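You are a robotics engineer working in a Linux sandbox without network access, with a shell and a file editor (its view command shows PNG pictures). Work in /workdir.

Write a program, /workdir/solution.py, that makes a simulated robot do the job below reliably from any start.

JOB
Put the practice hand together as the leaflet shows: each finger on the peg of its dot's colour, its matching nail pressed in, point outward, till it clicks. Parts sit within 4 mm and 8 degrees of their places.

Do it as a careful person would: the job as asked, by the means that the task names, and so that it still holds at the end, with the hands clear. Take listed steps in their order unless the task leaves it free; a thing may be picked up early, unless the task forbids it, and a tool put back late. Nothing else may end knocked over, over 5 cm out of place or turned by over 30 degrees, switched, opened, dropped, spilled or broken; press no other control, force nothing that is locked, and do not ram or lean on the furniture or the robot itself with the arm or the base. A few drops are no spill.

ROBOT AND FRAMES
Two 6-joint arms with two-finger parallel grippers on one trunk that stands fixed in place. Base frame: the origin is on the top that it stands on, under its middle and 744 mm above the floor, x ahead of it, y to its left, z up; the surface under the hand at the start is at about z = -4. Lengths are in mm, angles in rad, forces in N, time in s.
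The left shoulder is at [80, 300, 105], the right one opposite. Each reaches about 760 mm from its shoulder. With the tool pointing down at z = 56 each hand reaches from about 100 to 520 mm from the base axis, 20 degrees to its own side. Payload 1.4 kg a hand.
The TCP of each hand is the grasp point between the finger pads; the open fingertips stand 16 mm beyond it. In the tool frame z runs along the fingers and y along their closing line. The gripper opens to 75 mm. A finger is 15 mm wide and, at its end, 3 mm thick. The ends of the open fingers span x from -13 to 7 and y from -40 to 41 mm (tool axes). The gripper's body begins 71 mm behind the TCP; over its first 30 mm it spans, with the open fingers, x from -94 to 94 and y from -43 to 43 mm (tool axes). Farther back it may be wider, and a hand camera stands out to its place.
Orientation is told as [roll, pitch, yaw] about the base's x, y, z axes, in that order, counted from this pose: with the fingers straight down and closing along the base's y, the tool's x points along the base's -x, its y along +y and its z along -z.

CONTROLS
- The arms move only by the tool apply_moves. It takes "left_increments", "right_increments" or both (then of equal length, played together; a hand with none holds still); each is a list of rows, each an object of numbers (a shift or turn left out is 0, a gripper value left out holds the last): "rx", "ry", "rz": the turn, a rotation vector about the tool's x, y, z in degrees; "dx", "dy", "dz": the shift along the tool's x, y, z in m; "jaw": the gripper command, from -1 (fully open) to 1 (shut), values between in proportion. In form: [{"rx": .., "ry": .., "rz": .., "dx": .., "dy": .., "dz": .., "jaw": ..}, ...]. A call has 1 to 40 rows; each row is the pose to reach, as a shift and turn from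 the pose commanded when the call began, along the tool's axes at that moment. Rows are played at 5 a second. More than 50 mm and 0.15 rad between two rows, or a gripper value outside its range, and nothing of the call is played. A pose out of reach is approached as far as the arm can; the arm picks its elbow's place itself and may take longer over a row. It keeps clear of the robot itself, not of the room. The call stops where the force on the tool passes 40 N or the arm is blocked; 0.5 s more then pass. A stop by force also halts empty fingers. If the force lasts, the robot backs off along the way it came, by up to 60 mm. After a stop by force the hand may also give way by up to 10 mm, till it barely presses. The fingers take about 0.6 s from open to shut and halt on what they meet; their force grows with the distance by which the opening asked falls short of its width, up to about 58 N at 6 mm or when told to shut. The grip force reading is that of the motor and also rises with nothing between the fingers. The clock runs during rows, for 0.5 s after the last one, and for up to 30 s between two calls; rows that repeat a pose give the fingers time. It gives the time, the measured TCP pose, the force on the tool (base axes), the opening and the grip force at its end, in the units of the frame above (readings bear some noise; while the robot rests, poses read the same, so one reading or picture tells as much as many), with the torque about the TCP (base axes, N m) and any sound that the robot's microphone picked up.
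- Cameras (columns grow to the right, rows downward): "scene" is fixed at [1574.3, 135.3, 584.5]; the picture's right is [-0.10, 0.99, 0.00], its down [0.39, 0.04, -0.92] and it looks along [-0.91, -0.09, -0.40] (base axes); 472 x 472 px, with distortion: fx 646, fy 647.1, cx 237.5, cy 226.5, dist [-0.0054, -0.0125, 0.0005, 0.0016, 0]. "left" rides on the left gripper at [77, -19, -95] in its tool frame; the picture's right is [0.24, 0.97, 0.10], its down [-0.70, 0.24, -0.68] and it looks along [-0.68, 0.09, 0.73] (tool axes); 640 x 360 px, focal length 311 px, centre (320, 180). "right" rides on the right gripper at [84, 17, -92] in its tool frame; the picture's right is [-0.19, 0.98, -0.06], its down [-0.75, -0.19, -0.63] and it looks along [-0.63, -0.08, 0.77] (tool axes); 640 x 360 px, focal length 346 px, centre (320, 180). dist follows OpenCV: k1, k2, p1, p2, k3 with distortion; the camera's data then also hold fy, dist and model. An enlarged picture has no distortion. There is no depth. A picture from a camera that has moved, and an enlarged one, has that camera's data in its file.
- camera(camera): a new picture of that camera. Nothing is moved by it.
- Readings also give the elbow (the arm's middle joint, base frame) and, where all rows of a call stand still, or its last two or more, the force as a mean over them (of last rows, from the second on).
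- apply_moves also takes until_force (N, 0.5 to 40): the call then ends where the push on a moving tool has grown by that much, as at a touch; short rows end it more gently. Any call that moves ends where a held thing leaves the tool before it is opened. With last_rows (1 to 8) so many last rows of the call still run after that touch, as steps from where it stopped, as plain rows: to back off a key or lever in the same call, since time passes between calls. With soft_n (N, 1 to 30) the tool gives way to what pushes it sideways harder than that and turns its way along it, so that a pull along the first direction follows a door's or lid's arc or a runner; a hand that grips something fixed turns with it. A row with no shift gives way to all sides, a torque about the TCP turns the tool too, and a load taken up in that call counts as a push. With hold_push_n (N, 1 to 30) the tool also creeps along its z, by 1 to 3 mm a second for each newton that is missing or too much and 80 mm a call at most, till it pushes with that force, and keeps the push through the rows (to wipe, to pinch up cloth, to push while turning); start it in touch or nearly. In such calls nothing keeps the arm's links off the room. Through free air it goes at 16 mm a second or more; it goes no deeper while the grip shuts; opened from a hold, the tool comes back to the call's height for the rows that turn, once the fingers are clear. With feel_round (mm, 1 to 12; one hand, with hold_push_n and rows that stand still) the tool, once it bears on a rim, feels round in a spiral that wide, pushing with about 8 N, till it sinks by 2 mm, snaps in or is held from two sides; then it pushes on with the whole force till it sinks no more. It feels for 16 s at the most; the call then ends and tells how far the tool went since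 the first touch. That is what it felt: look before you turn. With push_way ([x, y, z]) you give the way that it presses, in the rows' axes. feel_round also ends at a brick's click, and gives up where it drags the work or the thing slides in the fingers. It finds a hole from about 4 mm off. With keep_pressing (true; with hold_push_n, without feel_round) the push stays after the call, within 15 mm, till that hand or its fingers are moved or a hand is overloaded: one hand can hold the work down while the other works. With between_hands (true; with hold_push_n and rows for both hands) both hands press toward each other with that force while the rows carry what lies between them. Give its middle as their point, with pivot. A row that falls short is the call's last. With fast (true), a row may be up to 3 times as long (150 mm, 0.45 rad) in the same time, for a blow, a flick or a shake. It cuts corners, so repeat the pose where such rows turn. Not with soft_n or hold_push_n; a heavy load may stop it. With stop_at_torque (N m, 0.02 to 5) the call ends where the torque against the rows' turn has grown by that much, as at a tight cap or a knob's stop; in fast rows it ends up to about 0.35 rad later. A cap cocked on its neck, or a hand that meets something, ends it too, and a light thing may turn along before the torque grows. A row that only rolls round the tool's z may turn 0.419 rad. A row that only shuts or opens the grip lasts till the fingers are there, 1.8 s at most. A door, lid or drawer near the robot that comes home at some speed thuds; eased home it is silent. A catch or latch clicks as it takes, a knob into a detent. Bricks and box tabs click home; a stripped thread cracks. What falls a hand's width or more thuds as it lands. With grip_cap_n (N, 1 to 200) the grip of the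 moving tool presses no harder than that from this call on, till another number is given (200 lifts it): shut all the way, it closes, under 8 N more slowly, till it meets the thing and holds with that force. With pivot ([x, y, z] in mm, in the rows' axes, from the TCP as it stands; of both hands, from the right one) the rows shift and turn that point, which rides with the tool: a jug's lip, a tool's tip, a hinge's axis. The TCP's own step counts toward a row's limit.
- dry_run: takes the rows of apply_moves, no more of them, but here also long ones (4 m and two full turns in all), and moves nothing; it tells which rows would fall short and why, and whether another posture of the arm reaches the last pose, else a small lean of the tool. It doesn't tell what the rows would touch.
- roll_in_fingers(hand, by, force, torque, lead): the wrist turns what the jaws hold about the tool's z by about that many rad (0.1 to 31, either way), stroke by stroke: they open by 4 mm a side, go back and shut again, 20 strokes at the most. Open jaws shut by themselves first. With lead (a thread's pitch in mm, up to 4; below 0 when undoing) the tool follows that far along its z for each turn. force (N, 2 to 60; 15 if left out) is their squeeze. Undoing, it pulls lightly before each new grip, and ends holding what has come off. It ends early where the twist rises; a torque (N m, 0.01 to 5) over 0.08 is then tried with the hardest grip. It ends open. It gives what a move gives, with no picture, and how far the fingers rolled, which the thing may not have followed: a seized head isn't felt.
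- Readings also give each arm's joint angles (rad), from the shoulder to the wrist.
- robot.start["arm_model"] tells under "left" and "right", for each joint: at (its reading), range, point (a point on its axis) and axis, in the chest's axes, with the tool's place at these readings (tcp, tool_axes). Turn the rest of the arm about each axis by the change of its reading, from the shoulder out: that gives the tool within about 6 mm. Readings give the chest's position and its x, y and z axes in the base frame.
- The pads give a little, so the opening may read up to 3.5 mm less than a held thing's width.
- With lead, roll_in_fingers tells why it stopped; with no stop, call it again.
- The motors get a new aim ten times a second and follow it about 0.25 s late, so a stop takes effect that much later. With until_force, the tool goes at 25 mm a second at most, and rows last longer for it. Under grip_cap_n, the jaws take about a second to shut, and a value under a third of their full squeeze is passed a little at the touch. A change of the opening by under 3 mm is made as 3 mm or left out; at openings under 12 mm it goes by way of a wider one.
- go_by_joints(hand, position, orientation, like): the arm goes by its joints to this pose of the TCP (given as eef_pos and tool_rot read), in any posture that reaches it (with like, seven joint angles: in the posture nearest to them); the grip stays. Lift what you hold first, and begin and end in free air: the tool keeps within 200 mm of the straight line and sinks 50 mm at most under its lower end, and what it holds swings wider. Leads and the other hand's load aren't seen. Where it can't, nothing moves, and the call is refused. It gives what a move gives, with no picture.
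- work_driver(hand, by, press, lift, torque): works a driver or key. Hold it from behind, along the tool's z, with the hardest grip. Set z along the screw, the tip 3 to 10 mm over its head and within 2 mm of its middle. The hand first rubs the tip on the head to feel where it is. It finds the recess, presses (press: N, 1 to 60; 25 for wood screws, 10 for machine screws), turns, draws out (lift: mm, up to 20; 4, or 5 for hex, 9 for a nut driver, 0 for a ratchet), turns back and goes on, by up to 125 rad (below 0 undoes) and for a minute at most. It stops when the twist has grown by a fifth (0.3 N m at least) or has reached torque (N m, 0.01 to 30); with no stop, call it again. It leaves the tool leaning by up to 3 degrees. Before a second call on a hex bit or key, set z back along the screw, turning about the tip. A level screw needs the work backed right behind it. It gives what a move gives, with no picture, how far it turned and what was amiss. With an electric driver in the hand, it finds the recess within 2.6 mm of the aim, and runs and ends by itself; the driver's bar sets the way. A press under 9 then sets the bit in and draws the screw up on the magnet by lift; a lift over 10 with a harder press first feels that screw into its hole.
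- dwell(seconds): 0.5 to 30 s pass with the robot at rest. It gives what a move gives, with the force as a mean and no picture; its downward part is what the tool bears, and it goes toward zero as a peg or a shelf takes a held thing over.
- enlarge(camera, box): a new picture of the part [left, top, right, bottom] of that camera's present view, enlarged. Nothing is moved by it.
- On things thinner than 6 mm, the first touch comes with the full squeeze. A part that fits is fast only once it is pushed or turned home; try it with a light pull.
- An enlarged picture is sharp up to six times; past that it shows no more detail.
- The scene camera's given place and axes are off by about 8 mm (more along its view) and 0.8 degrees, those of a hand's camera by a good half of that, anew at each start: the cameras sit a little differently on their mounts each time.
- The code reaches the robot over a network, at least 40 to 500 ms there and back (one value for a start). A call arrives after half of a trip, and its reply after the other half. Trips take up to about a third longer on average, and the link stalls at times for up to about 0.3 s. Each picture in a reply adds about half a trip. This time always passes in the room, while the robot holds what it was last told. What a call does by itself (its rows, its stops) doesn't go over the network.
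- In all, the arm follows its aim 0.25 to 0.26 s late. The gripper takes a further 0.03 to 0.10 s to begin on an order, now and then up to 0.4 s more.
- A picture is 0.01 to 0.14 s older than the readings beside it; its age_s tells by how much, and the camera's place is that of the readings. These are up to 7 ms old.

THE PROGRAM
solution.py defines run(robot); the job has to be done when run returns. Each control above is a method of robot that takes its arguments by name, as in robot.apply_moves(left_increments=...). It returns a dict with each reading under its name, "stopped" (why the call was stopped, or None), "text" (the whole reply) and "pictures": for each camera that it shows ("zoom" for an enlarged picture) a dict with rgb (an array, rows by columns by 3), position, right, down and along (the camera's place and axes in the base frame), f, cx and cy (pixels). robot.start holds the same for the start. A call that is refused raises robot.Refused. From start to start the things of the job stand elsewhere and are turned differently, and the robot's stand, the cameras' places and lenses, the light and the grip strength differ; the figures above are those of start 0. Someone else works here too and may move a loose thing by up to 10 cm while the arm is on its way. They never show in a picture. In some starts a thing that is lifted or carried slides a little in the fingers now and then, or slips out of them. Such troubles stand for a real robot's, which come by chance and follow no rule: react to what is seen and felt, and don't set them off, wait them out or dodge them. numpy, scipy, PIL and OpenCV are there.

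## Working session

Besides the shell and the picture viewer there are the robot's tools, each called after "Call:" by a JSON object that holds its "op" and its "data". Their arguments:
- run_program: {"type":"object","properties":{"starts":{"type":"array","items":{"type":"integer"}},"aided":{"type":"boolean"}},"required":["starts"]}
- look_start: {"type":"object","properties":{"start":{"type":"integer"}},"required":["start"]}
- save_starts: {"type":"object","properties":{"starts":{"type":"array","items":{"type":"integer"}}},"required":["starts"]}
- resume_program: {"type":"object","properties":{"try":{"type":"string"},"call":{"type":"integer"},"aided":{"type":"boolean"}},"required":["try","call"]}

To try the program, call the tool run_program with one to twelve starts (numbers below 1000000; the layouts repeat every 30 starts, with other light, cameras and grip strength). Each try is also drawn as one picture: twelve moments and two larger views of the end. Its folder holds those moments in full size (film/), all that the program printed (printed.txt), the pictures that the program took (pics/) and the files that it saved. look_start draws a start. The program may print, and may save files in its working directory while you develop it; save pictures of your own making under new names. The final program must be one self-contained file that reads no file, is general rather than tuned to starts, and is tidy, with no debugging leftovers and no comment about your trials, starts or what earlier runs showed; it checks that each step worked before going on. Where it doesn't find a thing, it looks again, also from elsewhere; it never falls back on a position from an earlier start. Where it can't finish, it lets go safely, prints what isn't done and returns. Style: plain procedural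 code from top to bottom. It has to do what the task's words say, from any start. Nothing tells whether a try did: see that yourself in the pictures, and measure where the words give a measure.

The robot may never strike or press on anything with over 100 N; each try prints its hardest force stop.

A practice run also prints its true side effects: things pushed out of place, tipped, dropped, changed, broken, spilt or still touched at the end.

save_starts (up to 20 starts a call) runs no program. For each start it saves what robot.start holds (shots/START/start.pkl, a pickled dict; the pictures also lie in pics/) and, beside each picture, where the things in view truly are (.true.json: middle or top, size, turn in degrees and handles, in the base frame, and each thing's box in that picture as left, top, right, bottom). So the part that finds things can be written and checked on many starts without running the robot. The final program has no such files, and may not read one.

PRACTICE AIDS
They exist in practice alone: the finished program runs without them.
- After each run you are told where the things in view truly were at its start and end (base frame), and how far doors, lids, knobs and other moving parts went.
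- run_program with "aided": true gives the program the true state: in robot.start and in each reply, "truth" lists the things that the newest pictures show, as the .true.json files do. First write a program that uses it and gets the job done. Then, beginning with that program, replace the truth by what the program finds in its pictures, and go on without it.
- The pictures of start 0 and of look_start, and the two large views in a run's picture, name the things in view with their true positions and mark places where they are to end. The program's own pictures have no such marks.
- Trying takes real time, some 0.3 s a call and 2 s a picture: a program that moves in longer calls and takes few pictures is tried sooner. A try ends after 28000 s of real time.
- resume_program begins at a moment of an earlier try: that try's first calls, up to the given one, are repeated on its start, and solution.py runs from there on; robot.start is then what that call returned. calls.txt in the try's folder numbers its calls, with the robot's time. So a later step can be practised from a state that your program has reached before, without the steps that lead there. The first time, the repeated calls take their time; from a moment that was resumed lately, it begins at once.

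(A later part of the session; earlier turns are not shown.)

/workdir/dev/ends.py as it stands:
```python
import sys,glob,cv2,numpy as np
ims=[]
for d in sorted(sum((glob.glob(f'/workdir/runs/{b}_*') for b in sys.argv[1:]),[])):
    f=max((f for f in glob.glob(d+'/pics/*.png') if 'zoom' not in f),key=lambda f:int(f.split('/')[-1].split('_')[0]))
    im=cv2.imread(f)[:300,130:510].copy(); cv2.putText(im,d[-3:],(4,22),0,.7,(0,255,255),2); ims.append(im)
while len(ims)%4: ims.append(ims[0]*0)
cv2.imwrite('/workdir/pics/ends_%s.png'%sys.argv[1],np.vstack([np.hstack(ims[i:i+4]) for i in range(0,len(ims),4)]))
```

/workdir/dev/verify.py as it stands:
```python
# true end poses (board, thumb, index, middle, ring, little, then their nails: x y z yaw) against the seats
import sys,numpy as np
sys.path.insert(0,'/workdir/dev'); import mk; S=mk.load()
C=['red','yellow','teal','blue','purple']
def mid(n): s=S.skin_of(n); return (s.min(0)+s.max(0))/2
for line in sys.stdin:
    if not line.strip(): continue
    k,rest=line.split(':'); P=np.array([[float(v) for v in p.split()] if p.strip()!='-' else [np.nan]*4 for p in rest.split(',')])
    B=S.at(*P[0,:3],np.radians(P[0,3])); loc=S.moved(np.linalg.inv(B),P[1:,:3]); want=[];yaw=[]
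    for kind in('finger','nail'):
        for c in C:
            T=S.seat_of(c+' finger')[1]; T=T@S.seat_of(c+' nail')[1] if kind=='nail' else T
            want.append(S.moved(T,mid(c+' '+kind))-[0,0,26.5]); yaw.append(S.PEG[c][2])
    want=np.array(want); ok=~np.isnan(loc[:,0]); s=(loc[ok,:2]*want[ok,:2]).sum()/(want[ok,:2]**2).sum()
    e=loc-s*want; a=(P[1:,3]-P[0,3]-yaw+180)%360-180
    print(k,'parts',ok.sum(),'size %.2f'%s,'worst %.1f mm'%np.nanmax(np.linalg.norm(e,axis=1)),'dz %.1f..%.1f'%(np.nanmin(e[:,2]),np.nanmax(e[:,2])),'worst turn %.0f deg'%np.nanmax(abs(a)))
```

Call:
{"op": "run_program", "data": {"starts": [322,323,324,325,326,327,328,329,330,331,332,333]}}

```text
start 322: the program ran to its end; ended at 655 s after 641 calls; force stops 0; side effects: none; picture: runs/049_start322/film.png
truly, at the start (base frame, mm): practice hand board middle [372.0, -37.0, 18.0], turned -80.0 degrees; practice thumb middle [228.0, 247.0, 2.0], turned 96.0 degrees; practice index finger middle [465.0, 200.0, 2.0], turned 97.0 degrees; practice middle finger middle [162.0, -20.0, 2.0], turned 12.0 degrees; practice ring finger middle [372.0, 167.0, 2.0], turned 76.0 degrees; practice little finger middle [326.0, 250.0, 2.0], turned -19.0 degrees; red false nail middle [376.0, -205.0, 10.0], turned -90.0 degrees; yellow false nail middle [445.0, -205.0, 10.0], turned -90.0 degrees; blue false nail middle [411.0, -250.0, 10.0], turned -90.0 degrees; nail holder middle [381.0, -227.0, 2.0], turned -90.0 degrees; leaflet middle [637.0, -9.0, 119.0], turned -88.0 degrees
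truly, at the end (base frame, mm): practice hand board middle [309.0, 1.0, 18.0], turned -80.0 degrees; practice thumb middle [342.0, -51.0, 14.0], turned -27.0 degrees; practice index finger middle [282.0, -35.0, 14.0], turned -61.0 degrees; practice middle finger middle [265.0, -8.0, 14.0], turned -74.0 degrees; practice ring finger middle [266.0, 23.0, 14.0], turned -88.0 degrees; practice little finger middle [279.0, 53.0, 14.0], turned -106.0 degrees; red false nail middle [329.0, -76.0, 16.0], turned -29.0 degrees; yellow false nail middle [250.0, -52.0, 16.0], turned -61.0 degrees; teal false nail middle [224.0, -20.0, 16.0], turned -75.0 degrees; blue false nail middle [227.0, 22.0, 16.0], turned -89.0 degrees; purple false nail middle [251.0, 61.0, 16.0], turned -107.0 degrees; nail holder middle [378.0, -228.0, 2.0], turned -90.0 degrees
the board is not where it was
the purple nail has come out of its seat
The practice hand is together.

start 323: the program ran to its end; ended at 930 s after 812 calls; force stops 0; side effects: none; picture: runs/049_start323/film.png
truly, at the start (base frame, mm): practice hand board middle [264.0, 108.0, 16.0], turned -95.0 degrees; practice thumb middle [3.0, 111.0, 0.0], turned -177.0 degrees; practice index finger middle [190.0, 360.0, 0.0], turned -170.0 degrees; practice middle finger middle [258.0, 278.0, 0.0], turned -21.0 degrees; practice ring finger middle [196.0, 500.0, 0.0], turned 68.0 degrees; practice little finger middle [87.0, 59.0, 0.0], turned -2.0 degrees; red false nail middle [320.0, -87.0, 8.0], turned -74.0 degrees; yellow false nail middle [387.0, -68.0, 8.0], turned -74.0 degrees; teal false nail middle [253.0, -105.0, 8.0], turned -74.0 degrees; blue false nail middle [366.0, -121.0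, 8.0], turned -74.0 degrees; purple false nail middle [299.0, -140.0, 8.0], turned -74.0 degrees; nail holder middle [330.0, -107.0, -1.0], turned -74.0 degrees; leaflet middle [556.0, 91.0, 113.0], turned -88.0 degrees
truly, at the end (base frame, mm): practice hand board middle [264.0, 108.0, 16.0], turned -95.0 degrees; practice thumb middle [283.0, 49.0, 12.0], turned -43.0 degrees; practice index finger middle [229.0, 81.0, 12.0], turned -76.0 degrees; practice middle finger middle [219.0, 112.0, 12.0], turned -90.0 degrees; practice ring finger middle [229.0, 142.0, 12.0], turned -104.0 degrees; practice little finger middle [249.0, 167.0, 12.0], turned -121.0 degrees; red false nail middle [264.0, 28.0, 13.0], turned -44.0 degrees; yellow false nail middle [193.0, 72.0, 13.0], turned -77.0 degrees; teal false nail middle [176.0, 112.0, 13.0], turned -91.0 degrees; blue false nail middle [190.0, 151.0, 13.0], turned -104.0 degrees; purple false nail middle [224.0, 183.0, 13.0], turned -121.0 degrees; nail holder middle [330.0, -111.0, -1.0], turned -76.0 degrees
no free way for the left hand
the jaws have missed the teal nail
the teal nail is not home yet
something is in the way of the right hand
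the blue nail has not gone into its seat
the jaws have missed the yellow nail
the purple nail is not home yet
The practice hand is together.

start 324: the program ran to its end; ended at 683 s after 621 calls; force stops 0; side effects: none; picture: runs/049_start324/film.png
truly, at the start (base frame, mm): practice hand board middle [400.0, -57.0, 23.0], turned -67.0 degrees; practice thumb middle [432.0, 224.0, 6.0], turned 36.0 degrees; practice index finger middle [142.0, -98.0, 6.0], turned 1.0 degrees; practice middle finger middle [350.0, 186.0, 6.0], turned 78.0 degrees; practice ring finger middle [347.0, 250.0, 6.0], turned 111.0 degrees; practice little finger middle [144.0, 73.0, 6.0], turned 58.0 degrees; red false nail middle [444.0, -263.0, 14.0], turned -101.0 degrees; yellow false nail middle [516.0, -277.0, 14.0], turned -101.0 degrees; teal false nail middle [372.0, -249.0, 14.0], turned -101.0 degrees; blue false nail middle [471.0, -317.0, 14.0], turned -101.0 degrees; purple false nail middle [399.0, -303.0, 14.0], turned -101.0 degrees; nail holder middle [444.0, -287.0, 6.0], turned -101.0 degrees; leaflet middle [671.0, -70.0, 120.0], turned -90.0 degrees
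truly, at the end (base frame, mm): practice hand board middle [400.0, -57.0, 23.0], turned -67.0 degrees; practice thumb middle [447.0, -103.0, 19.0], turned -15.0 degrees; practice index finger middle [381.0, -100.0, 19.0], turned -48.0 degrees; practice middle finger middle [357.0, -76.0, 19.0], turned -63.0 degrees; practice ring finger middle [350.0, -43.0, 19.0], turned -77.0 degrees; practice little finger middle [358.0, -9.0, 19.0], turned -92.0 degrees; red false nail middle [439.0, -132.0, 20.0], turned -15.0 degrees; yellow false nail middle [352.0, -126.0, 20.0], turned -48.0 degrees; teal false nail middle [317.0, -96.0, 20.0], turned -62.0 degrees; blue false nail middle [310.0, -52.0, 21.0], turned -76.0 degrees; purple false nail middle [326.0, -7.0, 20.0], turned -93.0 degrees; nail holder middle [441.0, -287.0, 6.0], turned -101.0 degrees
The practice hand is together.

start 325: the program ran to its end; ended at 605 s after 610 calls; force stops 0; side effects: none; picture: runs/049_start325/film.png
truly, at the start (base frame, mm): practice hand board middle [382.0, -6.0, 16.0], turned -87.0 degrees; practice thumb middle [116.0, -67.0, 1.0], turned 88.0 degrees; practice index finger middle [325.0, 198.0, 1.0], turned 81.0 degrees; practice middle finger middle [386.0, 145.0, 1.0], turned 140.0 degrees; practice ring finger middle [195.0, 17.0, 1.0], turned 21.0 degrees; practice little finger middle [307.0, 369.0, 1.0], turned -71.0 degrees; red false nail middle [290.0, -173.0, 8.0], turned -73.0 degrees; yellow false nail middle [354.0, -154.0, 8.0], turned -73.0 degrees; teal false nail middle [225.0, -192.0, 8.0], turned -73.0 degrees; blue false nail middle [334.0, -205.0, 8.0], turned -73.0 degrees; purple false nail middle [270.0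, -225.0, 8.0], turned -73.0 degrees; nail holder middle [300.0, -193.0, 0.0], turned -73.0 degrees; leaflet middle [610.0, -21.0, 116.0], turned -89.0 degrees
truly, at the end (base frame, mm): practice hand board middle [382.0, -7.0, 16.0], turned -87.0 degrees; practice thumb middle [408.0, -61.0, 12.0], turned -36.0 degrees; practice index finger middle [352.0, -38.0, 12.0], turned -69.0 degrees; practice middle finger middle [339.0, -10.0, 12.0], turned -82.0 degrees; practice ring finger middle [344.0, 20.0, 12.0], turned -95.0 degrees; practice little finger middle [361.0, 48.0, 12.0], turned -115.0 degrees; red false nail middle [392.0, -83.0, 14.0], turned -36.0 degrees; yellow false nail middle [319.0, -50.0, 14.0], turned -69.0 degrees; teal false nail middle [299.0, -15.0, 14.0], turned -83.0 degrees; blue false nail middle [306.0, 24.0, 14.0], turned -97.0 degrees; purple false nail middle [334.0, 60.0, 14.0], turned -114.0 degrees; nail holder middle [297.0, -194.0, 0.0], turned -73.0 degrees
the teal nail has not gone into its seat
The practice hand is together.

start 326: the program ran to its end; ended at 2035 s after 1353 calls; force stops 0; side effects: none; picture: runs/049_start326/film.png
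truly, at the start (base frame, mm): practice hand board middle [379.0, 101.0, 20.0], turned -97.0 degrees; practice thumb middle [330.0, 319.0, 4.0], turned 173.0 degrees; practice index finger middle [358.0, 389.0, 4.0], turned 96.0 degrees; practice middle finger middle [152.0, 107.0, 4.0], turned 10.0 degrees; practice ring finger middle [422.0, 339.0, 4.0], turned -104.0 degrees; practice little finger middle [444.0, 275.0, 4.0], turned 96.0 degrees; red false nail middle [368.0, -113.0, 12.0], turned -121.0 degrees; yellow false nail middle [427.0, -148.0, 12.0], turned -121.0 degrees; teal false nail middle [310.0, -78.0, 12.0], turned -121.0 degrees; blue false nail middle [375.0, -169.0, 12.0], turned -121.0 degrees; purple false nail middle [316.0, -134.0, 12.0], turned -121.0 degrees; nail holder middle [361.0, -134.0, 4.0], turned -121.0 degrees; leaflet middle [635.0, 153.0, 138.0], turned -90.0 degrees
truly, at the end (base frame, mm): practice hand board middle [380.0, 102.0, 20.0], turned -98.0 degrees; practice thumb middle [395.0, 43.0, 16.0], turned -48.0 degrees; practice index finger middle [344.0, 76.0, 16.0], turned -78.0 degrees; practice middle finger middle [336.0, 107.0, 16.0], turned -93.0 degrees; practice ring finger middle [346.0, 137.0, 16.0], turned -106.0 degrees; practice little finger middle [369.0, 160.0, 16.0], turned -123.0 degrees; red false nail middle [374.0, 24.0, 18.0], turned -47.0 degrees; yellow false nail middle [308.0, 68.0, 18.0], turned -78.0 degrees; teal false nail middle [294.0, 110.0, 18.0], turned -94.0 degrees; blue false nail middle [309.0, 148.0, 18.0], turned -111.0 degrees; purple false nail middle [344.0, 177.0, 18.0], turned -123.0 degrees; nail holder middle [360.0, -135.0, 4.0], turned -121.0 degrees
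the left arm stopped: stopped in row 2 (left hand): the held thing left the tool; the commanded pose is now the measured one
the blue nail has not gone into its seat
the blue nail has not gone into its seat
the blue nail has come out of its seat
the blue nail is not home yet
the jaws have missed the blue nail
the blue finger is not where it was
the blue finger is not where it was
the blue finger is not where it was
the jaws have missed the blue finger
the blue finger is not where it was
the blue finger is not where it was
the blue finger is not where it was
the blue nail is not where it was
the jaws have missed the blue nail
the blue nail stands in its seat already
the blue nail is not where it was
the blue nail stands in its seat already
the blue nail is not home yet
the jaws have missed the blue nail
the jaws have missed the blue nail
the blue finger is not where it was
the blue finger is not where it was
the blue finger is not where it was
the blue finger is not where it was
the blue finger is not where it was
the blue finger is not where it was
the blue finger is not where it was
the blue finger is not where it was
the blue finger is not where it was
the blue finger is not where it was
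the blue nail is not where it was
The practice hand is together.

start 327: the program ran to its end; ended at 669 s after 643 calls; force stops 0; side effects: none; picture: runs/049_start327/film.png
truly, at the start (base frame, mm): practice hand board middle [384.0, -129.0, 19.0], turned 180.0 degrees; practice thumb middle [402.0, 69.0, 3.0], turned -4.0 degrees; practice index finger middle [602.0, -96.0, 3.0], turned 152.0 degrees; practice middle finger middle [684.0, -50.0, 3.0], turned 52.0 degrees; practice ring finger middle [649.0, -197.0, 3.0], turned -100.0 degrees; practice little finger middle [536.0, 180.0, 3.0], turned 28.0 degrees; red false nail middle [227.0, 28.0, 11.0], turned 171.0 degrees; yellow false nail middle [216.0, -41.0, 11.0], turned 171.0 degrees; teal false nail middle [238.0, 97.0, 11.0], turned 171.0 degrees; blue false nail middle [177.0, 1.0, 11.0], turned 171.0 degrees; purple false nail middle [188.0, 70.0, 11.0], turned 171.0 degrees; leaflet middle [362.0, -384.0, 123.0], turned 174.0 degrees; nail holder middle [204.0, 27.0, 2.0], turned 171.0 degrees
truly, at the end (base frame, mm): practice hand board middle [384.0, -129.0, 19.0], turned 180.0 degrees; practice thumb middle [326.0, -153.0, 15.0], turned -128.0 degrees; practice index finger middle [353.0, -96.0, 15.0], turned -160.0 degrees; practice middle finger middle [383.0, -84.0, 15.0], turned -176.0 degrees; practice ring finger middle [415.0, -91.0, 15.0], turned 170.0 degrees; practice little finger middle [442.0, -110.0, 15.0], turned 154.0 degrees; red false nail middle [303.0, -135.0, 17.0], turned -128.0 degrees; yellow false nail middle [340.0, -61.0, 17.0], turned -160.0 degrees; teal false nail middle [380.0, -41.0, 17.0], turned -174.0 degrees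; blue false nail middle [422.0, -52.0, 17.0], turned 170.0 degrees; purple false nail middle [455.0, -83.0, 17.0], turned 154.0 degrees; leaflet middle [362.0, -384.0, 123.0], turned 174.0 degrees
the purple finger has not gone into its seat
The practice hand is together.

start 328: the program ran to its end; ended at 781 s after 685 calls; force stops 0; side effects: none; picture: runs/049_start328/film.png
truly, at the start (base frame, mm): practice hand board middle [257.0, 69.0, 19.0], turned 141.0 degrees; practice thumb middle [573.0, 268.0, 3.0], turned 176.0 degrees; practice index finger middle [491.0, 124.0, 3.0], turned -63.0 degrees; practice middle finger middle [392.0, 342.0, 3.0], turned -86.0 degrees; practice ring finger middle [416.0, 184.0, 3.0], turned 125.0 degrees; practice little finger middle [136.0, 203.0, 3.0], turned -141.0 degrees; red false nail middle [177.0, -104.0, 11.0], turned -137.0 degrees; yellow false nail middle [226.0, -157.0, 11.0], turned -137.0 degrees; teal false nail middle [127.0, -50.0, 11.0], turned -137.0 degrees; blue false nail middle [167.0, -163.0, 11.0], turned -137.0 degrees; purple false nail middle [117.0, -109.0, 11.0], turned -137.0 degrees; leaflet middle [492.0, -115.0, 116.0], turned -131.0 degrees; nail holder middle [162.0, -123.0, 2.0], turned -137.0 degrees
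truly, at the end (base frame, mm): practice hand board middle [257.0, 69.0, 19.0], turned 141.0 degrees; practice thumb middle [194.0, 88.0, 15.0], turned -167.0 degrees; practice index finger middle [254.0, 115.0, 15.0], turned 160.0 degrees; practice middle finger middle [286.0, 106.0, 15.0], turned 146.0 degrees; practice ring finger middle [307.0, 80.0, 15.0], turned 131.0 degrees; practice little finger middle [316.0, 46.0, 15.0], turned 116.0 degrees; red false nail middle [188.0, 117.0, 17.0], turned -167.0 degrees; yellow false nail middle [267.0, 152.0, 17.0], turned 159.0 degrees; teal false nail middle [311.0, 143.0, 17.0], turned 147.0 degrees; blue false nail middle [338.0, 107.0, 17.0], turned 132.0 degrees; purple false nail middle [345.0, 60.0, 17.0], turned 116.0 degrees; leaflet middle [492.0, -115.0, 116.0], turned -131.0 degrees
the left arm stopped: stopped in row 6 (left hand): the held thing left the tool; the commanded pose is now the measured one
the blue nail is not home yet
the purple nail is not home yet
The practice hand is together.

start 329: the program ran to its end; ended at 693 s after 612 calls; force stops 0; side effects: none; picture: runs/049_start329/film.png
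truly, at the start (base frame, mm): practice hand board middle [387.0, 5.0, 18.0], turned -25.0 degrees; practice thumb middle [198.0, 289.0, 3.0], turned -89.0 degrees; practice index finger middle [423.0, 355.0, 3.0], turned 68.0 degrees; practice middle finger middle [469.0, 184.0, 3.0], turned 162.0 degrees; practice ring finger middle [296.0, 162.0, 3.0], turned -26.0 degrees; practice little finger middle [386.0, 233.0, 3.0], turned 28.0 degrees; red false nail middle [367.0, -174.0, 10.0], turned -104.0 degrees; yellow false nail middle [433.0, -191.0, 10.0], turned -104.0 degrees; teal false nail middle [301.0, -157.0, 10.0], turned -104.0 degrees; blue false nail middle [389.0, -225.0, 10.0], turned -104.0 degrees; purple false nail middle [323.0, -209.0, 10.0], turned -104.0 degrees; nail holder middle [366.0, -196.0, 2.0], turned -104.0 degrees; leaflet middle [634.0, -48.0, 124.0], turned -89.0 degrees
truly, at the end (base frame, mm): practice hand board middle [387.0, 5.0, 18.0], turned -25.0 degrees; practice thumb middle [447.0, 2.0, 14.0], turned 25.0 degrees; practice index finger middle [400.0, -37.0, 14.0], turned -7.0 degrees; practice middle finger middle [369.0, -35.0, 14.0], turned -21.0 degrees; practice ring finger middle [344.0, -17.0, 14.0], turned -34.0 degrees; practice little finger middle [328.0, 12.0, 14.0], turned -50.0 degrees; red false nail middle [459.0, -23.0, 16.0], turned 27.0 degrees; yellow false nail middle [396.0, -73.0, 16.0], turned -7.0 degrees; teal false nail middle [354.0, -74.0, 16.0], turned -21.0 degrees; blue false nail middle [322.0, -49.0, 16.0], turned -35.0 degrees; purple false nail middle [305.0, -7.0, 16.0], turned -51.0 degrees; nail holder middle [363.0, -198.0, 2.0], turned -104.0 degrees
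the yellow finger has not gone into its seat
the red nail is not home yet
The practice hand is together.

start 330: the program ran to its end; ended at 1642 s after 1107 calls; force stops 0; side effects: none; picture: runs/049_start330/film.png
truly, at the start (base frame, mm): practice hand board middle [409.0, 93.0, 21.0], turned 30.0 degrees; practice thumb middle [602.0, -81.0, 5.0], turned 118.0 degrees; practice index finger middle [396.0, -149.0, 5.0], turned 17.0 degrees; practice middle finger middle [763.0, -98.0, 5.0], turned 114.0 degrees; practice ring finger middle [588.0, -211.0, 5.0], turned -71.0 degrees; practice little finger middle [715.0, -202.0, 5.0], turned 18.0 degrees; red false nail middle [174.0, -19.0, 13.0], turned 173.0 degrees; yellow false nail middle [165.0, -87.0, 13.0], turned 173.0 degrees; teal false nail middle [182.0, 48.0, 13.0], turned 173.0 degrees; blue false nail middle [126.0, -48.0, 13.0], turned 173.0 degrees; purple false nail middle [134.0, 20.0, 13.0], turned 173.0 degrees; leaflet middle [444.0, -374.0, 123.0], turned 175.0 degrees; nail holder middle [151.0, -21.0, 4.0], turned 173.0 degrees
truly, at the end (base frame, mm): practice hand board middle [409.0, 93.0, 21.0], turned 30.0 degrees; practice thumb middle [446.0, 141.0, 17.0], turned 82.0 degrees; practice index finger middle [450.0, 80.0, 17.0], turned 48.0 degrees; practice middle finger middle [431.0, 55.0, 17.0], turned 35.0 degrees; practice ring finger middle [402.0, 45.0, 17.0], turned 21.0 degrees; practice little finger middle [370.0, 48.0, 17.0], turned 6.0 degrees; red false nail middle [474.0, 137.0, 18.0], turned 82.0 degrees; yellow false nail middle [477.0, 55.0, 18.0], turned 49.0 degrees; teal false nail middle [455.0, 21.0, 18.0], turned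 36.0 degrees; blue false nail middle [415.0, 9.0, 18.0], turned 21.0 degrees; purple false nail middle [373.0, 19.0, 18.0], turned 5.0 degrees; leaflet middle [444.0, -374.0, 123.0], turned 175.0 degrees
the teal finger has not gone into its seat
the teal finger has not gone into its seat
the teal finger has not gone into its seat
the blue finger is not where it was
the yellow finger has not gone into its seat
the purple finger is not where it was
the purple finger is not where it was
the purple finger is not where it was
the teal nail has not gone into its seat
the teal nail is not home yet
the teal nail is not where it was
the teal nail is not home yet
the blue nail has not gone into its seat
The practice hand is together.

start 331: the program ran to its end; ended at 699 s after 658 calls; force stops 0; side effects: none; picture: runs/049_start331/film.png
truly, at the start (base frame, mm): practice hand board middle [323.0, 25.0, 24.0], turned -92.0 degrees; practice thumb middle [188.0, 319.0, 9.0], turned 69.0 degrees; practice index finger middle [315.0, 185.0, 9.0], turned 72.0 degrees; practice middle finger middle [372.0, 407.0, 9.0], turned 89.0 degrees; practice ring finger middle [360.0, 289.0, 9.0], turned 36.0 degrees; practice little finger middle [180.0, 185.0, 9.0], turned -107.0 degrees; red false nail middle [303.0, -202.0, 16.0], turned -130.0 degrees; yellow false nail middle [356.0, -247.0, 16.0], turned -130.0 degrees; teal false nail middle [251.0, -158.0, 16.0], turned -130.0 degrees; blue false nail middle [301.0, -259.0, 16.0], turned -130.0 degrees; purple false nail middle [248.0, -214.0, 16.0], turned -130.0 degrees; nail holder middle [292.0, -222.0, 8.0], turned -130.0 degrees; leaflet middle [584.0, -81.0, 127.0], turned -88.0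 degrees
truly, at the end (base frame, mm): practice hand board middle [323.0, 25.0, 24.0], turned -92.0 degrees; practice thumb middle [345.0, -33.0, 20.0], turned -39.0 degrees; practice index finger middle [289.0, -4.0, 20.0], turned -72.0 degrees; practice middle finger middle [278.0, 26.0, 20.0], turned -86.0 degrees; practice ring finger middle [286.0, 57.0, 20.0], turned -101.0 degrees; practice little finger middle [306.0, 83.0, 20.0], turned -117.0 degrees; red false nail middle [327.0, -54.0, 22.0], turned -40.0 degrees; yellow false nail middle [254.0, -15.0, 22.0], turned -73.0 degrees; teal false nail middle [236.0, 23.0, 22.0], turned -86.0 degrees; blue false nail middle [248.0, 64.0, 22.0], turned -101.0 degrees; purple false nail middle [279.0, 97.0, 22.0], turned -117.0 degrees; nail holder middle [290.0, -223.0, 8.0], turned -130.0 degrees
The practice hand is together.

start 332: the program ran to its end; ended at 875 s after 627 calls; force stops 0; side effects: none; picture: runs/049_start332/film.png
truly, at the start (base frame, mm): practice hand board middle [376.0, 13.0, 17.0], turned -94.0 degrees; practice thumb middle [443.0, 220.0, 1.0], turned -177.0 degrees; practice index finger middle [136.0, 211.0, 1.0], turned -87.0 degrees; practice middle finger middle [293.0, 371.0, 1.0], turned -59.0 degrees; practice ring finger middle [303.0, 215.0, 1.0], turned 166.0 degrees; practice little finger middle [468.0, 412.0, 1.0], turned 157.0 degrees; red false nail middle [405.0, -166.0, 9.0], turned -103.0 degrees; yellow false nail middle [475.0, -183.0, 9.0], turned -103.0 degrees; teal false nail middle [335.0, -150.0, 9.0], turned -103.0 degrees; blue false nail middle [430.0, -220.0, 9.0], turned -103.0 degrees; nail holder middle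 [404.0, -190.0, 0.0], turned -103.0 degrees; leaflet middle [648.0, 17.0, 123.0], turned -91.0 degrees
truly, at the end (base frame, mm): practice hand board middle [376.0, 12.0, 17.0], turned -94.0 degrees; practice thumb middle [396.0, -49.0, 13.0], turned -42.0 degrees; practice index finger middle [340.0, -17.0, 13.0], turned -74.0 degrees; practice middle finger middle [330.0, 14.0, 13.0], turned -88.0 degrees; practice ring finger middle [338.0, 45.0, 13.0], turned -102.0 degrees; practice little finger middle [359.0, 72.0, 13.0], turned -118.0 degrees; red false nail middle [377.0, -70.0, 15.0], turned -42.0 degrees; yellow false nail middle [303.0, -28.0, 15.0], turned -73.0 degrees; teal false nail middle [286.0, 13.0, 15.0], turned -89.0 degrees; blue false nail middle [299.0, 54.0, 15.0], turned -102.0 degrees; purple false nail middle [332.0, 87.0, 15.0], turned -118.0 degrees; nail holder middle [401.0, -192.0, 0.0], turned -103.0 degrees
the purple nail is not home yet
The practice hand is together.

start 333: the program ran to its end; ended at 776 s after 705 calls; force stops 0; side effects: none; picture: runs/049_start333/film.png
truly, at the start (base frame, mm): practice hand board middle [375.0, -111.0, 22.0], turned -13.0 degrees; practice thumb middle [552.0, -222.0, 7.0], turned 123.0 degrees; practice index finger middle [518.0, 117.0, 7.0], turned 27.0 degrees; practice middle finger middle [510.0, 3.0, 7.0], turned 73.0 degrees; practice ring finger middle [587.0, -119.0, 7.0], turned 57.0 degrees; practice little finger middle [677.0, -226.0, 7.0], turned -176.0 degrees; red false nail middle [183.0, -77.0, 14.0], turned -168.0 degrees; yellow false nail middle [197.0, -144.0, 14.0], turned -168.0 degrees; teal false nail middle [169.0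, -9.0, 14.0], turned -168.0 degrees; blue false nail middle [146.0, -120.0, 14.0], turned -168.0 degrees; purple false nail middle [132.0, -52.0, 14.0], turned -168.0 degrees; leaflet middle [424.0, -371.0, 121.0], turned 173.0 degrees; nail holder middle [162.0, -86.0, 6.0], turned -168.0 degrees
truly, at the end (base frame, mm): practice hand board middle [376.0, -111.0, 22.0], turned -13.0 degrees; practice thumb middle [437.0, -101.0, 18.0], turned 39.0 degrees; practice index finger middle [398.0, -149.0, 18.0], turned 5.0 degrees; practice middle finger middle [367.0, -155.0, 18.0], turned -8.0 degrees; practice ring finger middle [339.0, -142.0, 18.0], turned -21.0 degrees; practice little finger middle [316.0, -116.0, 18.0], turned -39.0 degrees; red false nail middle [455.0, -122.0, 20.0], turned 39.0 degrees; yellow false nail middle [401.0, -185.0, 20.0], turned 6.0 degrees; teal false nail middle [361.0, -196.0, 20.0], turned -8.0 degrees; blue false nail middle [324.0, -178.0, 20.0], turned -22.0 degrees; purple false nail middle [297.0, -139.0, 20.0], turned -37.0 degrees; leaflet middle [424.0, -371.0, 121.0], turned 173.0 degrees
the yellow nail has not gone into its seat
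The practice hand is together.
```

```bash
cd /workdir && python3 dev/verify.py <<'E'
322: 309 1 18 -80,342 -51 14 -27,282 -35 14 -61,265 -8 14 -74,266 23 14 -88,279 53 14 -106,329 -76 16 -29,250 -52 16 -61,224 -20 16 -75,227 22 16 -89,251 61 16 -107
323: 264 108 16 -95,283 49 12 -43,229 81 12 -76,219 112 12 -90,229 142 12 -104,249 167 12 -121,264 28 13 -44,193 72 13 -77,176 112 13 -91,190 151 13 -104,224 183 13 -121
324: 400 -57 23 -67,447 -103 19 -15,381 -100 19 -48,357 -76 19 -63,350 -43 19 -77,358 -9 19 -92,439 -132 20 -15,352 -126 20 -48,317 -96 20 -62,310 -52 21 -76,326 -7 20 -93
325: 382 -7 16 -87,408 -61 12 -36,352 -38 12 -69,339 -10 12 -82,344 20 12 -95,361 48 12 -115,392 -83 14 -36,319 -50 14 -69,299 -15 14 -83,306 24 14 -97,334 60 14 -114
326: 380 102 20 -98,395 43 16 -48,344 76 16 -78,336 107 16 -93,346 137 16 -106,369 160 16 -123,374 24 18 -47,308 68 18 -78,294 110 18 -94,309 148 18 -111,344 177 18 -123
327: 384 -129 19 180,326 -153 15 -128,353 -96 15 -160,383 -84 15 -176,415 -91 15 170,442 -110 15 154,303 -135 17 -128,340 -61 17 -160,380 -41 17 -174,422 -52 17 170,455 -83 17 154
328: 257 69 19 141,194 88 15 -167,254 115 15 160,286 106 15 146,307 80 15 131,316 46 15 116,188 117 17 -167,267 152 17 159,311 143 17 147,338 107 17 132,345 60 17 116
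329: 387 5 18 -25,447 2 14 25,400 -37 14 -7,369 -35 14 -21,344 -17 14 -34,328 12 14 -50,459 -23 16 27,396 -73 16 -7,354 -74 16 -21,322 -49 16 -35,305 -7 16 -51
330: 409 93 21 30,446 141 17 82,450 80 17 48,431 55 17 35,402 45 17 21,370 48 17 6,474 137 18 82,477 55 18 49,455 21 18 36,415 9 18 21,373 19 18 5
331: 323 25 24 -92,345 -33 20 -39,289 -4 20 -72,278 26 20 -86,286 57 20 -101,306 83 20 -117,327 -54 22 -40,254 -15 22 -73,236 23 22 -86,248 64 22 -101,279 97 22 -117
332: 376 12 17 -94,396 -49 13 -42,340 -17 13 -74,330 14 13 -88,338 45 13 -102,359 72 13 -118,377 -70 15 -42,303 -28 15 -73,286 13 15 -89,299 54 15 -102,332 87 15 -118
333: 376 -111 22 -13,437 -101 18 39,398 -149 18 5,367 -155 18 -8,339 -142 18 -21,316 -116 18 -39,455 -122 20 39,401 -185 20 6,361 -196 20 -8,324 -178 20 -22,297 -139 20 -37
E
python3 dev/ends.py 049; for s in 322 323 324 325 326 327 328 329 330 331 332 333; do echo -n "$s "; grep -c -i -E "snap|click" runs/049_start$s/calls.txt; done; head -5 runs/049_start326/calls.txt | cut -c1-250; ls runs/049_start326; ls runs/049_start326/pics | wc -l
```

```text
322 parts 10 size 0.95 worst 1.7 mm dz -0.1..0.8 worst turn 2 deg
323 parts 10 size 0.96 worst 1.4 mm dz -0.2..-0.1 worst turn 1 deg
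324 parts 10 size 1.01 worst 1.7 mm dz -0.0..1.0 worst turn 1 deg
325 parts 10 size 0.92 worst 2.4 mm dz -0.3..0.7 worst turn 3 deg
326 parts 10 size 0.95 worst 1.9 mm dz -0.2..0.8 worst turn 4 deg
327 parts 10 size 0.97 worst 1.7 mm dz -0.1..0.9 worst turn 1 deg
328 parts 10 size 1.01 worst 1.6 mm dz 0.1..1.0 worst turn 1 deg
329 parts 10 size 0.94 worst 1.6 mm dz -0.2..0.8 worst turn 2 deg
330 parts 10 size 0.94 worst 1.9 mm dz -0.2..-0.2 worst turn 1 deg
331 parts 10 size 0.96 worst 1.3 mm dz -0.1..0.8 worst turn 1 deg
332 parts 10 size 0.99 worst 1.6 mm dz 0.0..0.9 worst turn 2 deg
333 parts 10 size 0.95 worst 2.2 mm dz -0.1..0.8 worst turn 1 deg
322 0
323 0
324 0
325 0
326 0
327 0
328 0
329 0
330 0
331 0
332 0
333 0
1 0.9 s go_by_joints
2 2.0 s go_by_joints
3 2.3 s camera
4 4.2 s apply_moves
5 7.3 s apply_moves
calls.txt
film
film.png
pics
printed.txt
solution.py
1326
```

```bash
cd /workdir && cat dev/core/80_work.py dev/core/90_run.py
```

```text
# ---------------------------------------------------------------- picking up and setting down

IN_JAWS = [.2, .1, .2, .005, .005, .005]  # how far a held part creeps between two looks
NUDGED = [1.5, 1.5, 0, 0, 0, .03]  # and how far one on the table may have shifted
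PUSHES = (0, 4, 11, 18, 24, 29)  # N; the jaws may slide down a nail under the last, so a fresh hold comes first
ON_PEG = {4: 7, 11: 2.5, 18: 1.5}  # N -> mm: a finger that stays higher at this push stands on top of its peg


def aim(hand, tool):
    q = reach(hand, tool, 0.015)
    if q is None:
        raise RuntimeError("a place is out of the %s arm's reach" % hand)
    return q


def approach(robot, hand, goal):
    """Go to hover over a pose."""
    TRIED.append(goal)
    travel(robot, hand, aim(hand, at(z=HOVER) @ goal))
    ARMS[hand]['way_out'] = HOVER * UP


def close_in(robot, hand, goal, distances, within=np.inf):
    """Come straight toward a pose in steps, each making up for what the joints lagged in the last.

    The last step is repeated, ever less strictly, till the jaws' tips are within so many mm in x, y and z.
    """
    arm, leeways = ARMS[hand], (0,) * (len(distances) - 1) + (1, 1, 1.25, 1.6, 2, 2.5, 3)
    for distance, leeway in itertools.zip_longest(distances, leeways, fillvalue=distances[-1]):
        tool = at(*distance * unit(arm['way_out'])) @ goal
        play(robot, hand, between(hand, arm['command'], aim(hand, tool) + arm['lag'], 10))
        arm['lag'] = np.clip(0.4 * arm['lag'] + 0.6 * (arm['command'] - arm['q']), -0.025, 0.025)
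        if np.linalg.norm(moved(place_of(hand) - tool, (0, 0, JAW_TIP)) / within) < leeway:
            return
    raise RuntimeError('something is in the way of the %s hand' % hand)


def press(robot, hand, goal, place, force):
    """Push straight down at a place, with the tool at a pose. Gives how far off that place it stays."""
    arm, q = ARMS[hand], aim(hand, goal)
    lean = force * weight_torque(*true_skeleton(hand, q)[1:], place) / STIFFNESS
    steps = between(hand, arm['command'], q + arm['lag'] + lean, 3 + force / 4)
    play(robot, hand, steps + steps[-1:])
    return moved(place_of(hand) @ np.linalg.inv(goal), place) - place


def withdraw(robot, hand):
    """Back straight out, the way that the hand has come in."""
    arm = ARMS[hand]
    way = HOVER * UP if arm['way_out'] is None else arm['way_out']
    steps = (reach(hand, at(*shift) @ place_of(hand), 0.01) for shift in np.linspace(8 * unit(way), way, 6))
    steps = [q + LAG for q in itertools.takewhile(lambda q: q is not None, steps)]
    arm.update(way_out=None, lag=LAG)
    if steps:
        play(robot, hand, between(hand, arm['command'], steps[0], 12) + steps[1:])
    take_command(robot, hand)


def grip_on(name):
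    return np.linalg.inv(local_pose(name))


def check_hold(robot, hand, name):
    """Measure how a part sits in the jaws, in which it may have slid or rolled."""
    view, before = close_view(robot, hand, outline_of(name)), outline_of(name)
    loosen(name, IN_JAWS)
    if not measure(view, [name], least=0.7) or abs(outline_of(name) - before).max() > 1.5:
        if not choose(sharpen(view), name, places_in_jaws(name)):
            miss(name, 'the %s does not show in the jaws')


def look_closely(robot, hand, name, doubt):
    """Measure a part from close by, and any jaws that hold it. One that does not show as believed may lean."""
    view, parent = close_view(robot, hand, outline_of(name)), THINGS[name]['parent']
    loosen(name, doubt)
    if not measure(view, [name] + [parent] * (parent in HANDS), least=0.35 if parent in HANDS else 0.6):
        if parent in FLOORS and choose(sharpen(view), name, places_leaning(name)):
            raise RuntimeError('the %s lies otherwise than it seemed' % name)
        miss(name)


def grasp(robot, hand, name, grip, doubt, within):
    """From close by: look at a part, close in on it, and shut the jaws."""
    seated = stands_in_seat(name)
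    for distances, tolerance in (((HOVER - 10, 24, 18), np.inf), ((9, 4, 0), within)):
        look_closely(robot, hand, name, doubt)
        if stands_in_seat(name) and not seated:
            raise RuntimeError('the %s stands in its seat already' % name)
        goal = rigid(place_of(name)) @ grip
        MISSING.setdefault(name, 0)  # it may get pushed away till it is in the jaws
        close_in(robot, hand, goal, distances, tolerance)
    if THINGS[name]['parent'] is None and abs(goal[2, 1]) > 0.25:
        press(robot, hand, goal, moved(goal, (0, 0, JAW_TIP)), 2)  # the lower jaw has to slide along the table
    set_jaws(robot, hand, 0)
    if ARMS[hand]['opening'] < EMPTY:
        miss(name, 'the jaws have missed the %s')
    del MISSING[name]
    if THINGS[name]['parent'] == 'holder' and (local_pose(name)[2, 2:] > (0.95, STAND_FLOOR - 3)).all():
        STANDS.append(local_pose(name))
    put(name, hand, np.linalg.solve(place_of(hand), rigid(place_of(name))), [1, 1, 1, .1, .05, .05])


def pick(robot, name, hand, grip):
    set_jaws(robot, hand, span(name, grip) + 8)
    approach(robot, hand, rigid(place_of(name)) @ grip)
    grasp(robot, hand, name, grip, NUDGED, (1.4, 1.4, 0.6) if name.endswith('nail') else 1.8)
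    withdraw(robot, hand)
    check_hold(robot, hand, name)


def draw_near(robot, name):
    """Slide a part that no hand can take to where one can."""
    before = centre_of(name)
    hand = nearest_hand(before)
    goal, way, force = rake(name, hand)
    set_jaws(robot, hand, 40)
    approach(robot, hand, goal)
    look_closely(robot, hand, name, NUDGED)
    goal = at(*centre_of(name) - before) @ goal
    MISSING.setdefault(name, 0)
    set_jaws(robot, hand, 0)
    close_in(robot, hand, goal, (24, 12, 5, 1))
    for shift in np.linspace(0 * way, way, 7):
        press(robot, hand, at(*shift) @ goal, moved(goal, (0, 0, JAW_TIP)) + shift, force)
    withdraw(robot, hand)


def set_down(robot, name, hand, spot):
    approach(robot, hand, spot @ grip_on(name))
    if name not in MISSING:
        check_hold(robot, hand, name)
    goal, opening = spot @ grip_on(name), ARMS[hand]['opening']
    close_in(robot, hand, goal, (16, 7, 2), (2.5, 2.5, 3.5))
    press(robot, hand, goal, goal[:3, 3], 1)
    set_jaws(robot, hand, opening + 9)
    fall = moved(spot, skin_of(name) * size_of(name))[:, 2].min()
    put(name, None, at(z=-fall) @ spot, [2, 2, .3, .02 + .02 * fall, .02 + .05 * fall, .05])
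    withdraw(robot, hand)
    if not measure(close_view(robot, hand, outline_of(name)), [name], least=0.75):
        miss(name)


def put_aside(robot, name, hand):
    """Lay a held part on the bare table, as nearly upright as the grip allows."""
    grip, upright = grip_on(name), lies(name, None)[0]
    x, y, z = (upright @ grip)[:3, 2]
    for share in np.linspace(0, 1, 9):
        lie = turn(0, -share * np.arcsin(y)) @ turn(1, share * np.arctan2(x, -z)) @ upright
        balls = placed(lie @ grip, hand_balls(hand, span(name, grip) + 8))
        sole = moved(lie, skin_of(name) * size_of(name))[:, 2].min()
        fall = max(sole - (balls[:, 2] - balls[:, 3]).min() + 1, 0)
        spot = free_spot(name, at(z=fall - sole) @ lie, [(hand, grip)]) if fall < 6 or share == 1 else None
        if spot is not None:
            return set_down(robot, name, hand, spot)
    raise RuntimeError('there is no room to set the %s down' % name)


def hand_over(robot, name, giver, catch, spot):
    taker = other_hand(giver)
    set_jaws(robot, taker, span(name, catch) + 8)
    travel(robot, giver, aim(giver, spot @ grip_on(name)))
    check_hold(robot, giver, name)
    if not side_by_side(name, giver, grip_on(name), catch, 1):
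        raise RuntimeError('the %s has slid in the jaws' % name)
    goal = rigid(place_of(name)) @ catch
    go(robot, taker, aim(taker, goal @ at(z=-STAND_OFF)))
    ARMS[taker]['way_out'] = -STAND_OFF * goal[:3, 2]
    close_in(robot, taker, goal, (60, HOVER))
    restart(BELIEF['slot'][giver][WOBBLE], np.multiply(WOBBLE_SPREAD, 4))
    grasp(robot, taker, name, catch, IN_JAWS, 0.9)
    set_jaws(robot, giver, ARMS[giver]['opening'] + 10)
    ARMS[taker]['way_out'], ARMS[giver]['way_out'] = None, -STAND_OFF * place_of(giver)[:3, 2]
    withdraw(robot, giver)
    check_hold(robot, taker, name)


def change_grip(robot, name, hand, goals):
    """Get a held part nearer to one of some holds: set it down upright, or give it to the other hand."""
    grip, taker = grip_on(name), other_hand(hand)
    for holds in [[(hand, grip), goal] for goal in goals] + [[(hand, grip)]] if grip[2, 2] < -0.5 else []:
        spot = free_spot(name, lies(name, None)[0], holds)
        if spot is not None:
            return set_down(robot, name, hand, spot)
    room = surroundings(taker)
    offers = sorted(catches(name), key=lambda catch: min(seating(name, taker, catch, room), grip_cost(name, catch) + 2))
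    for catch in itertools.islice((catch for catch in offers if side_by_side(name, hand, grip, catch)), 6):
        spot = meeting(hand, grip, catch)
        if spot is not None:
            return hand_over(robot, name, hand, catch, spot)
    return put_aside(robot, name, hand)


# ---------------------------------------------------------------- fitting

def clicks():
    return SOUNDS.count('snap') - SOUNDS.count('pop')


def is_fitted(name):
    """A finger has to sit home on its peg, and a nail has to have clicked."""
    return sits_home(name) if name.endswith('finger') else clicks() > sum(part.endswith('nail') for part in DONE)


def tick_off(name):
    if not is_fitted(name):
        raise RuntimeError('the %s is not home yet' % name)
    DONE.add(name)
    TRIED.clear()


def look_at_board(robot, hand, name):
    """Measure a part together with the board and all on it, which may have been nudged. Gives the view."""
    for other in {name, *riders('board')}:
        play_in_seat = [.2, .2, .1, .002, .02, .01] if 'finger' in other else [.1, .1, .1, .005, .005, .005]
        loosen(other, {None: [1, 1, 0, 0, 0, .01], hand: IN_JAWS}.get(THINGS[other]['parent'], play_in_seat))
    view = close_view(robot, hand, np.vstack([outline_of(name), seat_pose(name)[:3, 3]]))
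    seen = measure(view, dict.fromkeys([name] + riders('board')))
    if seat_of(name)[0] not in seen:
        MISSING.setdefault('board', 0)
        miss(seat_of(name)[0])
    if name not in seen and name != held_by(hand):
        miss(name)
    return view


def press_in(robot, hand, name, goal, forces):
    """Press a held part harder and harder till it is down or, if it is a nail, till it clicks. Then ease off.

    A nail that has been pressed may be wedged in its slot, so it is left there even if it stays high.
    """
    nail, before, seat = name.endswith('nail'), clicks(), seat_pose(name)[:3, 3]
    for force in forces:
        x, y, height = press(robot, hand, goal, seat, force)
        on_rim = force == 0 and height > 3 and np.hypot(x, y) > 1.1 + 0.3 * min(tries(goal), 3)
        if on_rim if nail else height > ON_PEG.get(force, np.inf):
            raise RuntimeError('the %s has not gone into its seat' % name)
        home = clicks() > before if nail else force > 4 and height < 0.5
        if home or force >= 18 and height > 3:
            break
    if press(robot, hand, goal, seat, 2)[2] > max(height, 0) + 3 and clicks() == before:
        raise RuntimeError('the %s has come out of its seat' % name)


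def leave_in_seat(robot, hand, name):
    """Let go of a part and see that it is home."""
    set_jaws(robot, hand, ARMS[hand]['opening'] + (8 if name.endswith('nail') else 4.5))
    put(name, *seat_of(name), [.7, .7, 1, .02, .03, .03])
    withdraw(robot, hand)
    set_jaws(robot, hand, 50)
    look_at_board(robot, hand, name)
    tick_off(name)


def insert(robot, name, hand):
    goal = seat_pose(name) @ grip_on(name)
    rim = size_of(name) * (TAB_LENGTH if name.endswith('nail') else PEG_HEIGHT)
    stray = at(*CHANCE.normal(0, min(0.25 * tries(goal), 1), 2))
    approach(robot, hand, goal)
    check_hold(robot, hand, name)
    for heights, within in (((rim + 16, rim + 10), np.inf), ((rim + 6, rim + 3, rim + 1), (0.6, 0.6, 3))):
        look_at_board(robot, hand, name)
        goal = stray @ seat_pose(name) @ grip_on(name)
        close_in(robot, hand, goal, heights, within)
    press_in(robot, hand, name, goal, PUSHES[:-1])
    leave_in_seat(robot, hand, name)


def push_home(robot, name, hand, grip):
    """Look at a part that stands in its seat. If it is not home, take a fresh hold and press it in."""
    set_jaws(robot, hand, 50)
    approach(robot, hand, seat_pose(name) @ grip)
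    view = look_at_board(robot, hand, name)
    if sits_home(name) and is_fitted(name):
        return tick_off(name)
    places = [(THINGS[name]['parent'], place_of(name), None), places_in_seat(name)[-1]]
    if name.endswith('nail') and choose(sharpen(view), name, places) and not stands_in_seat(name):
        raise RuntimeError('the %s has rolled over' % name)
    set_jaws(robot, hand, span(name, grip) + (8 if name.endswith('nail') else 4))
    grasp(robot, hand, name, grip, IN_JAWS, (0.8, 0.8, 0.6))
    press_in(robot, hand, name, seat_pose(name) @ grip_on(name), PUSHES)
    return leave_in_seat(robot, hand, name)


def crooked_fingers(limit):
    """The colours of the fingers whose play on the peg lets the nail lie over so many mm to one side."""
    return [colour for colour in COLOURS
            if abs(moved(np.linalg.inv(seat_pose(colour + ' finger')), centre_of(colour + ' nail'))[0]) > limit]


def straighten(robot, colour):
    """Close the jaws loosely round a finger's end, below its nail, so that it points the way of its peg."""
    finger, nail = colour + ' finger', colour + ' nail'
    hand, grip = seatings(nail)[0][0]
    grip = at(z=-8) @ np.linalg.solve(rigid(place_of(finger)), seat_pose(nail)) @ grip
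    width = 2 * TIP_SHARE * FINGER[colour][1] * size_of(finger)
    set_jaws(robot, hand, width + 14)
    approach(robot, hand, seat_pose(finger) @ grip)
    for heights, within in (((HOVER - 10, 24, 18), np.inf), ((9, 4, 0), (0.6, 0.6, 1.5))):
        look_at_board(robot, hand, finger)
        close_in(robot, hand, seat_pose(finger) @ grip, heights, within)
    set_jaws(robot, hand, width)
    leave_in_seat(robot, hand, finger)
# ---------------------------------------------------------------- the job

PATIENCE = 250  # for each part: a step uses one of it, a step that goes wrong four


def recover(robot):
    """After a step went wrong: note what has slipped out of the hands, and back them out."""
    for hand, arm in ARMS.items():
        name = held_by(hand)
        if name and arm['opening'] < EMPTY:
            put(name, None, at(*place_of(name)[:2, 3]), ON_TABLE)
            MISSING.setdefault(name, 0)
        if arm['halted'] or arm['way_out'] is not None:
            withdraw(robot, hand)
        take_command(robot, hand)


def attempt(robot, step, *arguments):
    """Take a step, and tell whether it worked."""
    try:
        recover(robot)
        step(robot, *arguments)
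    except (RuntimeError, ValueError, robot.Refused) as setback:
        print(setback)
        return False
    return True


def persist(robot, step):
    return any(attempt(robot, step) for _ in range(4))


def advance(robot, name):
    """Take the next step that brings a part nearer to its seat."""
    for hand in HANDS:
        if held_by(hand) in MISSING or held_by(hand) not in (None, name):
            return put_aside(robot, held_by(hand), hand)
    for needed in ('board', seat_of(name)[0], name):
        if needed in MISSING:
            return look_for(robot, needed)
    hand, (holds, detour) = THINGS[name]['parent'], seatings(name)
    if stands_in_seat(name):
        return push_home(robot, name, *holds[0])
    if hand not in HANDS:
        hold = best_pick(name)
        return pick(robot, name, *hold) if hold else draw_near(robot, name)
    if seating(name, hand, grip_on(name), surroundings(hand)) < detour + 0.7:
        return insert(robot, name, hand)
    return change_grip(robot, name, hand, holds)


def inspect(robot):
    """Look the finished hand over, and take back what does not show in its seat."""
    for name in PARTS:
        loosen(name, [.5, .5, 1.5, .02, .02, .02] if name.endswith('finger') else IN_JAWS)
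    middle = np.mean([seat_pose(name)[:3, 3] for name in PARTS], axis=0)
    unseen, BELIEF['unseen'][:] = set(PARTS), 1
    for distance in (230, 260, 300):
        if unseen:
            unseen -= set(look_around(robot, nearest_hand(middle), middle, distance, ['board'] + PARTS))
    DONE.difference_update(name for name in PARTS if name in unseen or not sits_home(name))


def assemble(robot):
    """Fit the parts in the leaflet's order, each till it is done or the patience with it ends."""
    patience = dict.fromkeys(PARTS, PATIENCE)
    while len(DONE) < len(PARTS):
        name = next(part for part in PARTS if part not in DONE)
        if patience[name] <= 0:
            return False
        patience[name] -= 1 if attempt(robot, advance, name) else 4
        DONE.difference_update([part for part in DONE if not stands_in_seat(part) or MISSING.get(part, 0) > 1])
    return True


def finish(robot):
    """Straighten the fingers, and tell whether the whole hand then shows as it should."""
    for colour in crooked_fingers(2):
        if not attempt(robot, straighten, colour):
            break
    return attempt(robot, inspect) and len(DONE) == len(PARTS) and not crooked_fingers(2.7)


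def stand_back(robot):
    for hand in HANDS:
        if held_by(hand):
            put_aside(robot, held_by(hand), hand)
    for hand in HANDS:
        park(robot, hand)


def run(robot):
    begin_belief()
    read_arms(robot.start)
    if persist(robot, raise_arms) and persist(robot, survey):
        for _ in range(3):
            if not assemble(robot) or finish(robot):
                break
    if not persist(robot, stand_back):
        print('Not done: the hands are not clear.')
    if len(DONE) < len(PARTS):
        print('Not done:', ', '.join(name for name in PARTS if name not in DONE))
    else:
        print('The practice hand is together.')
```

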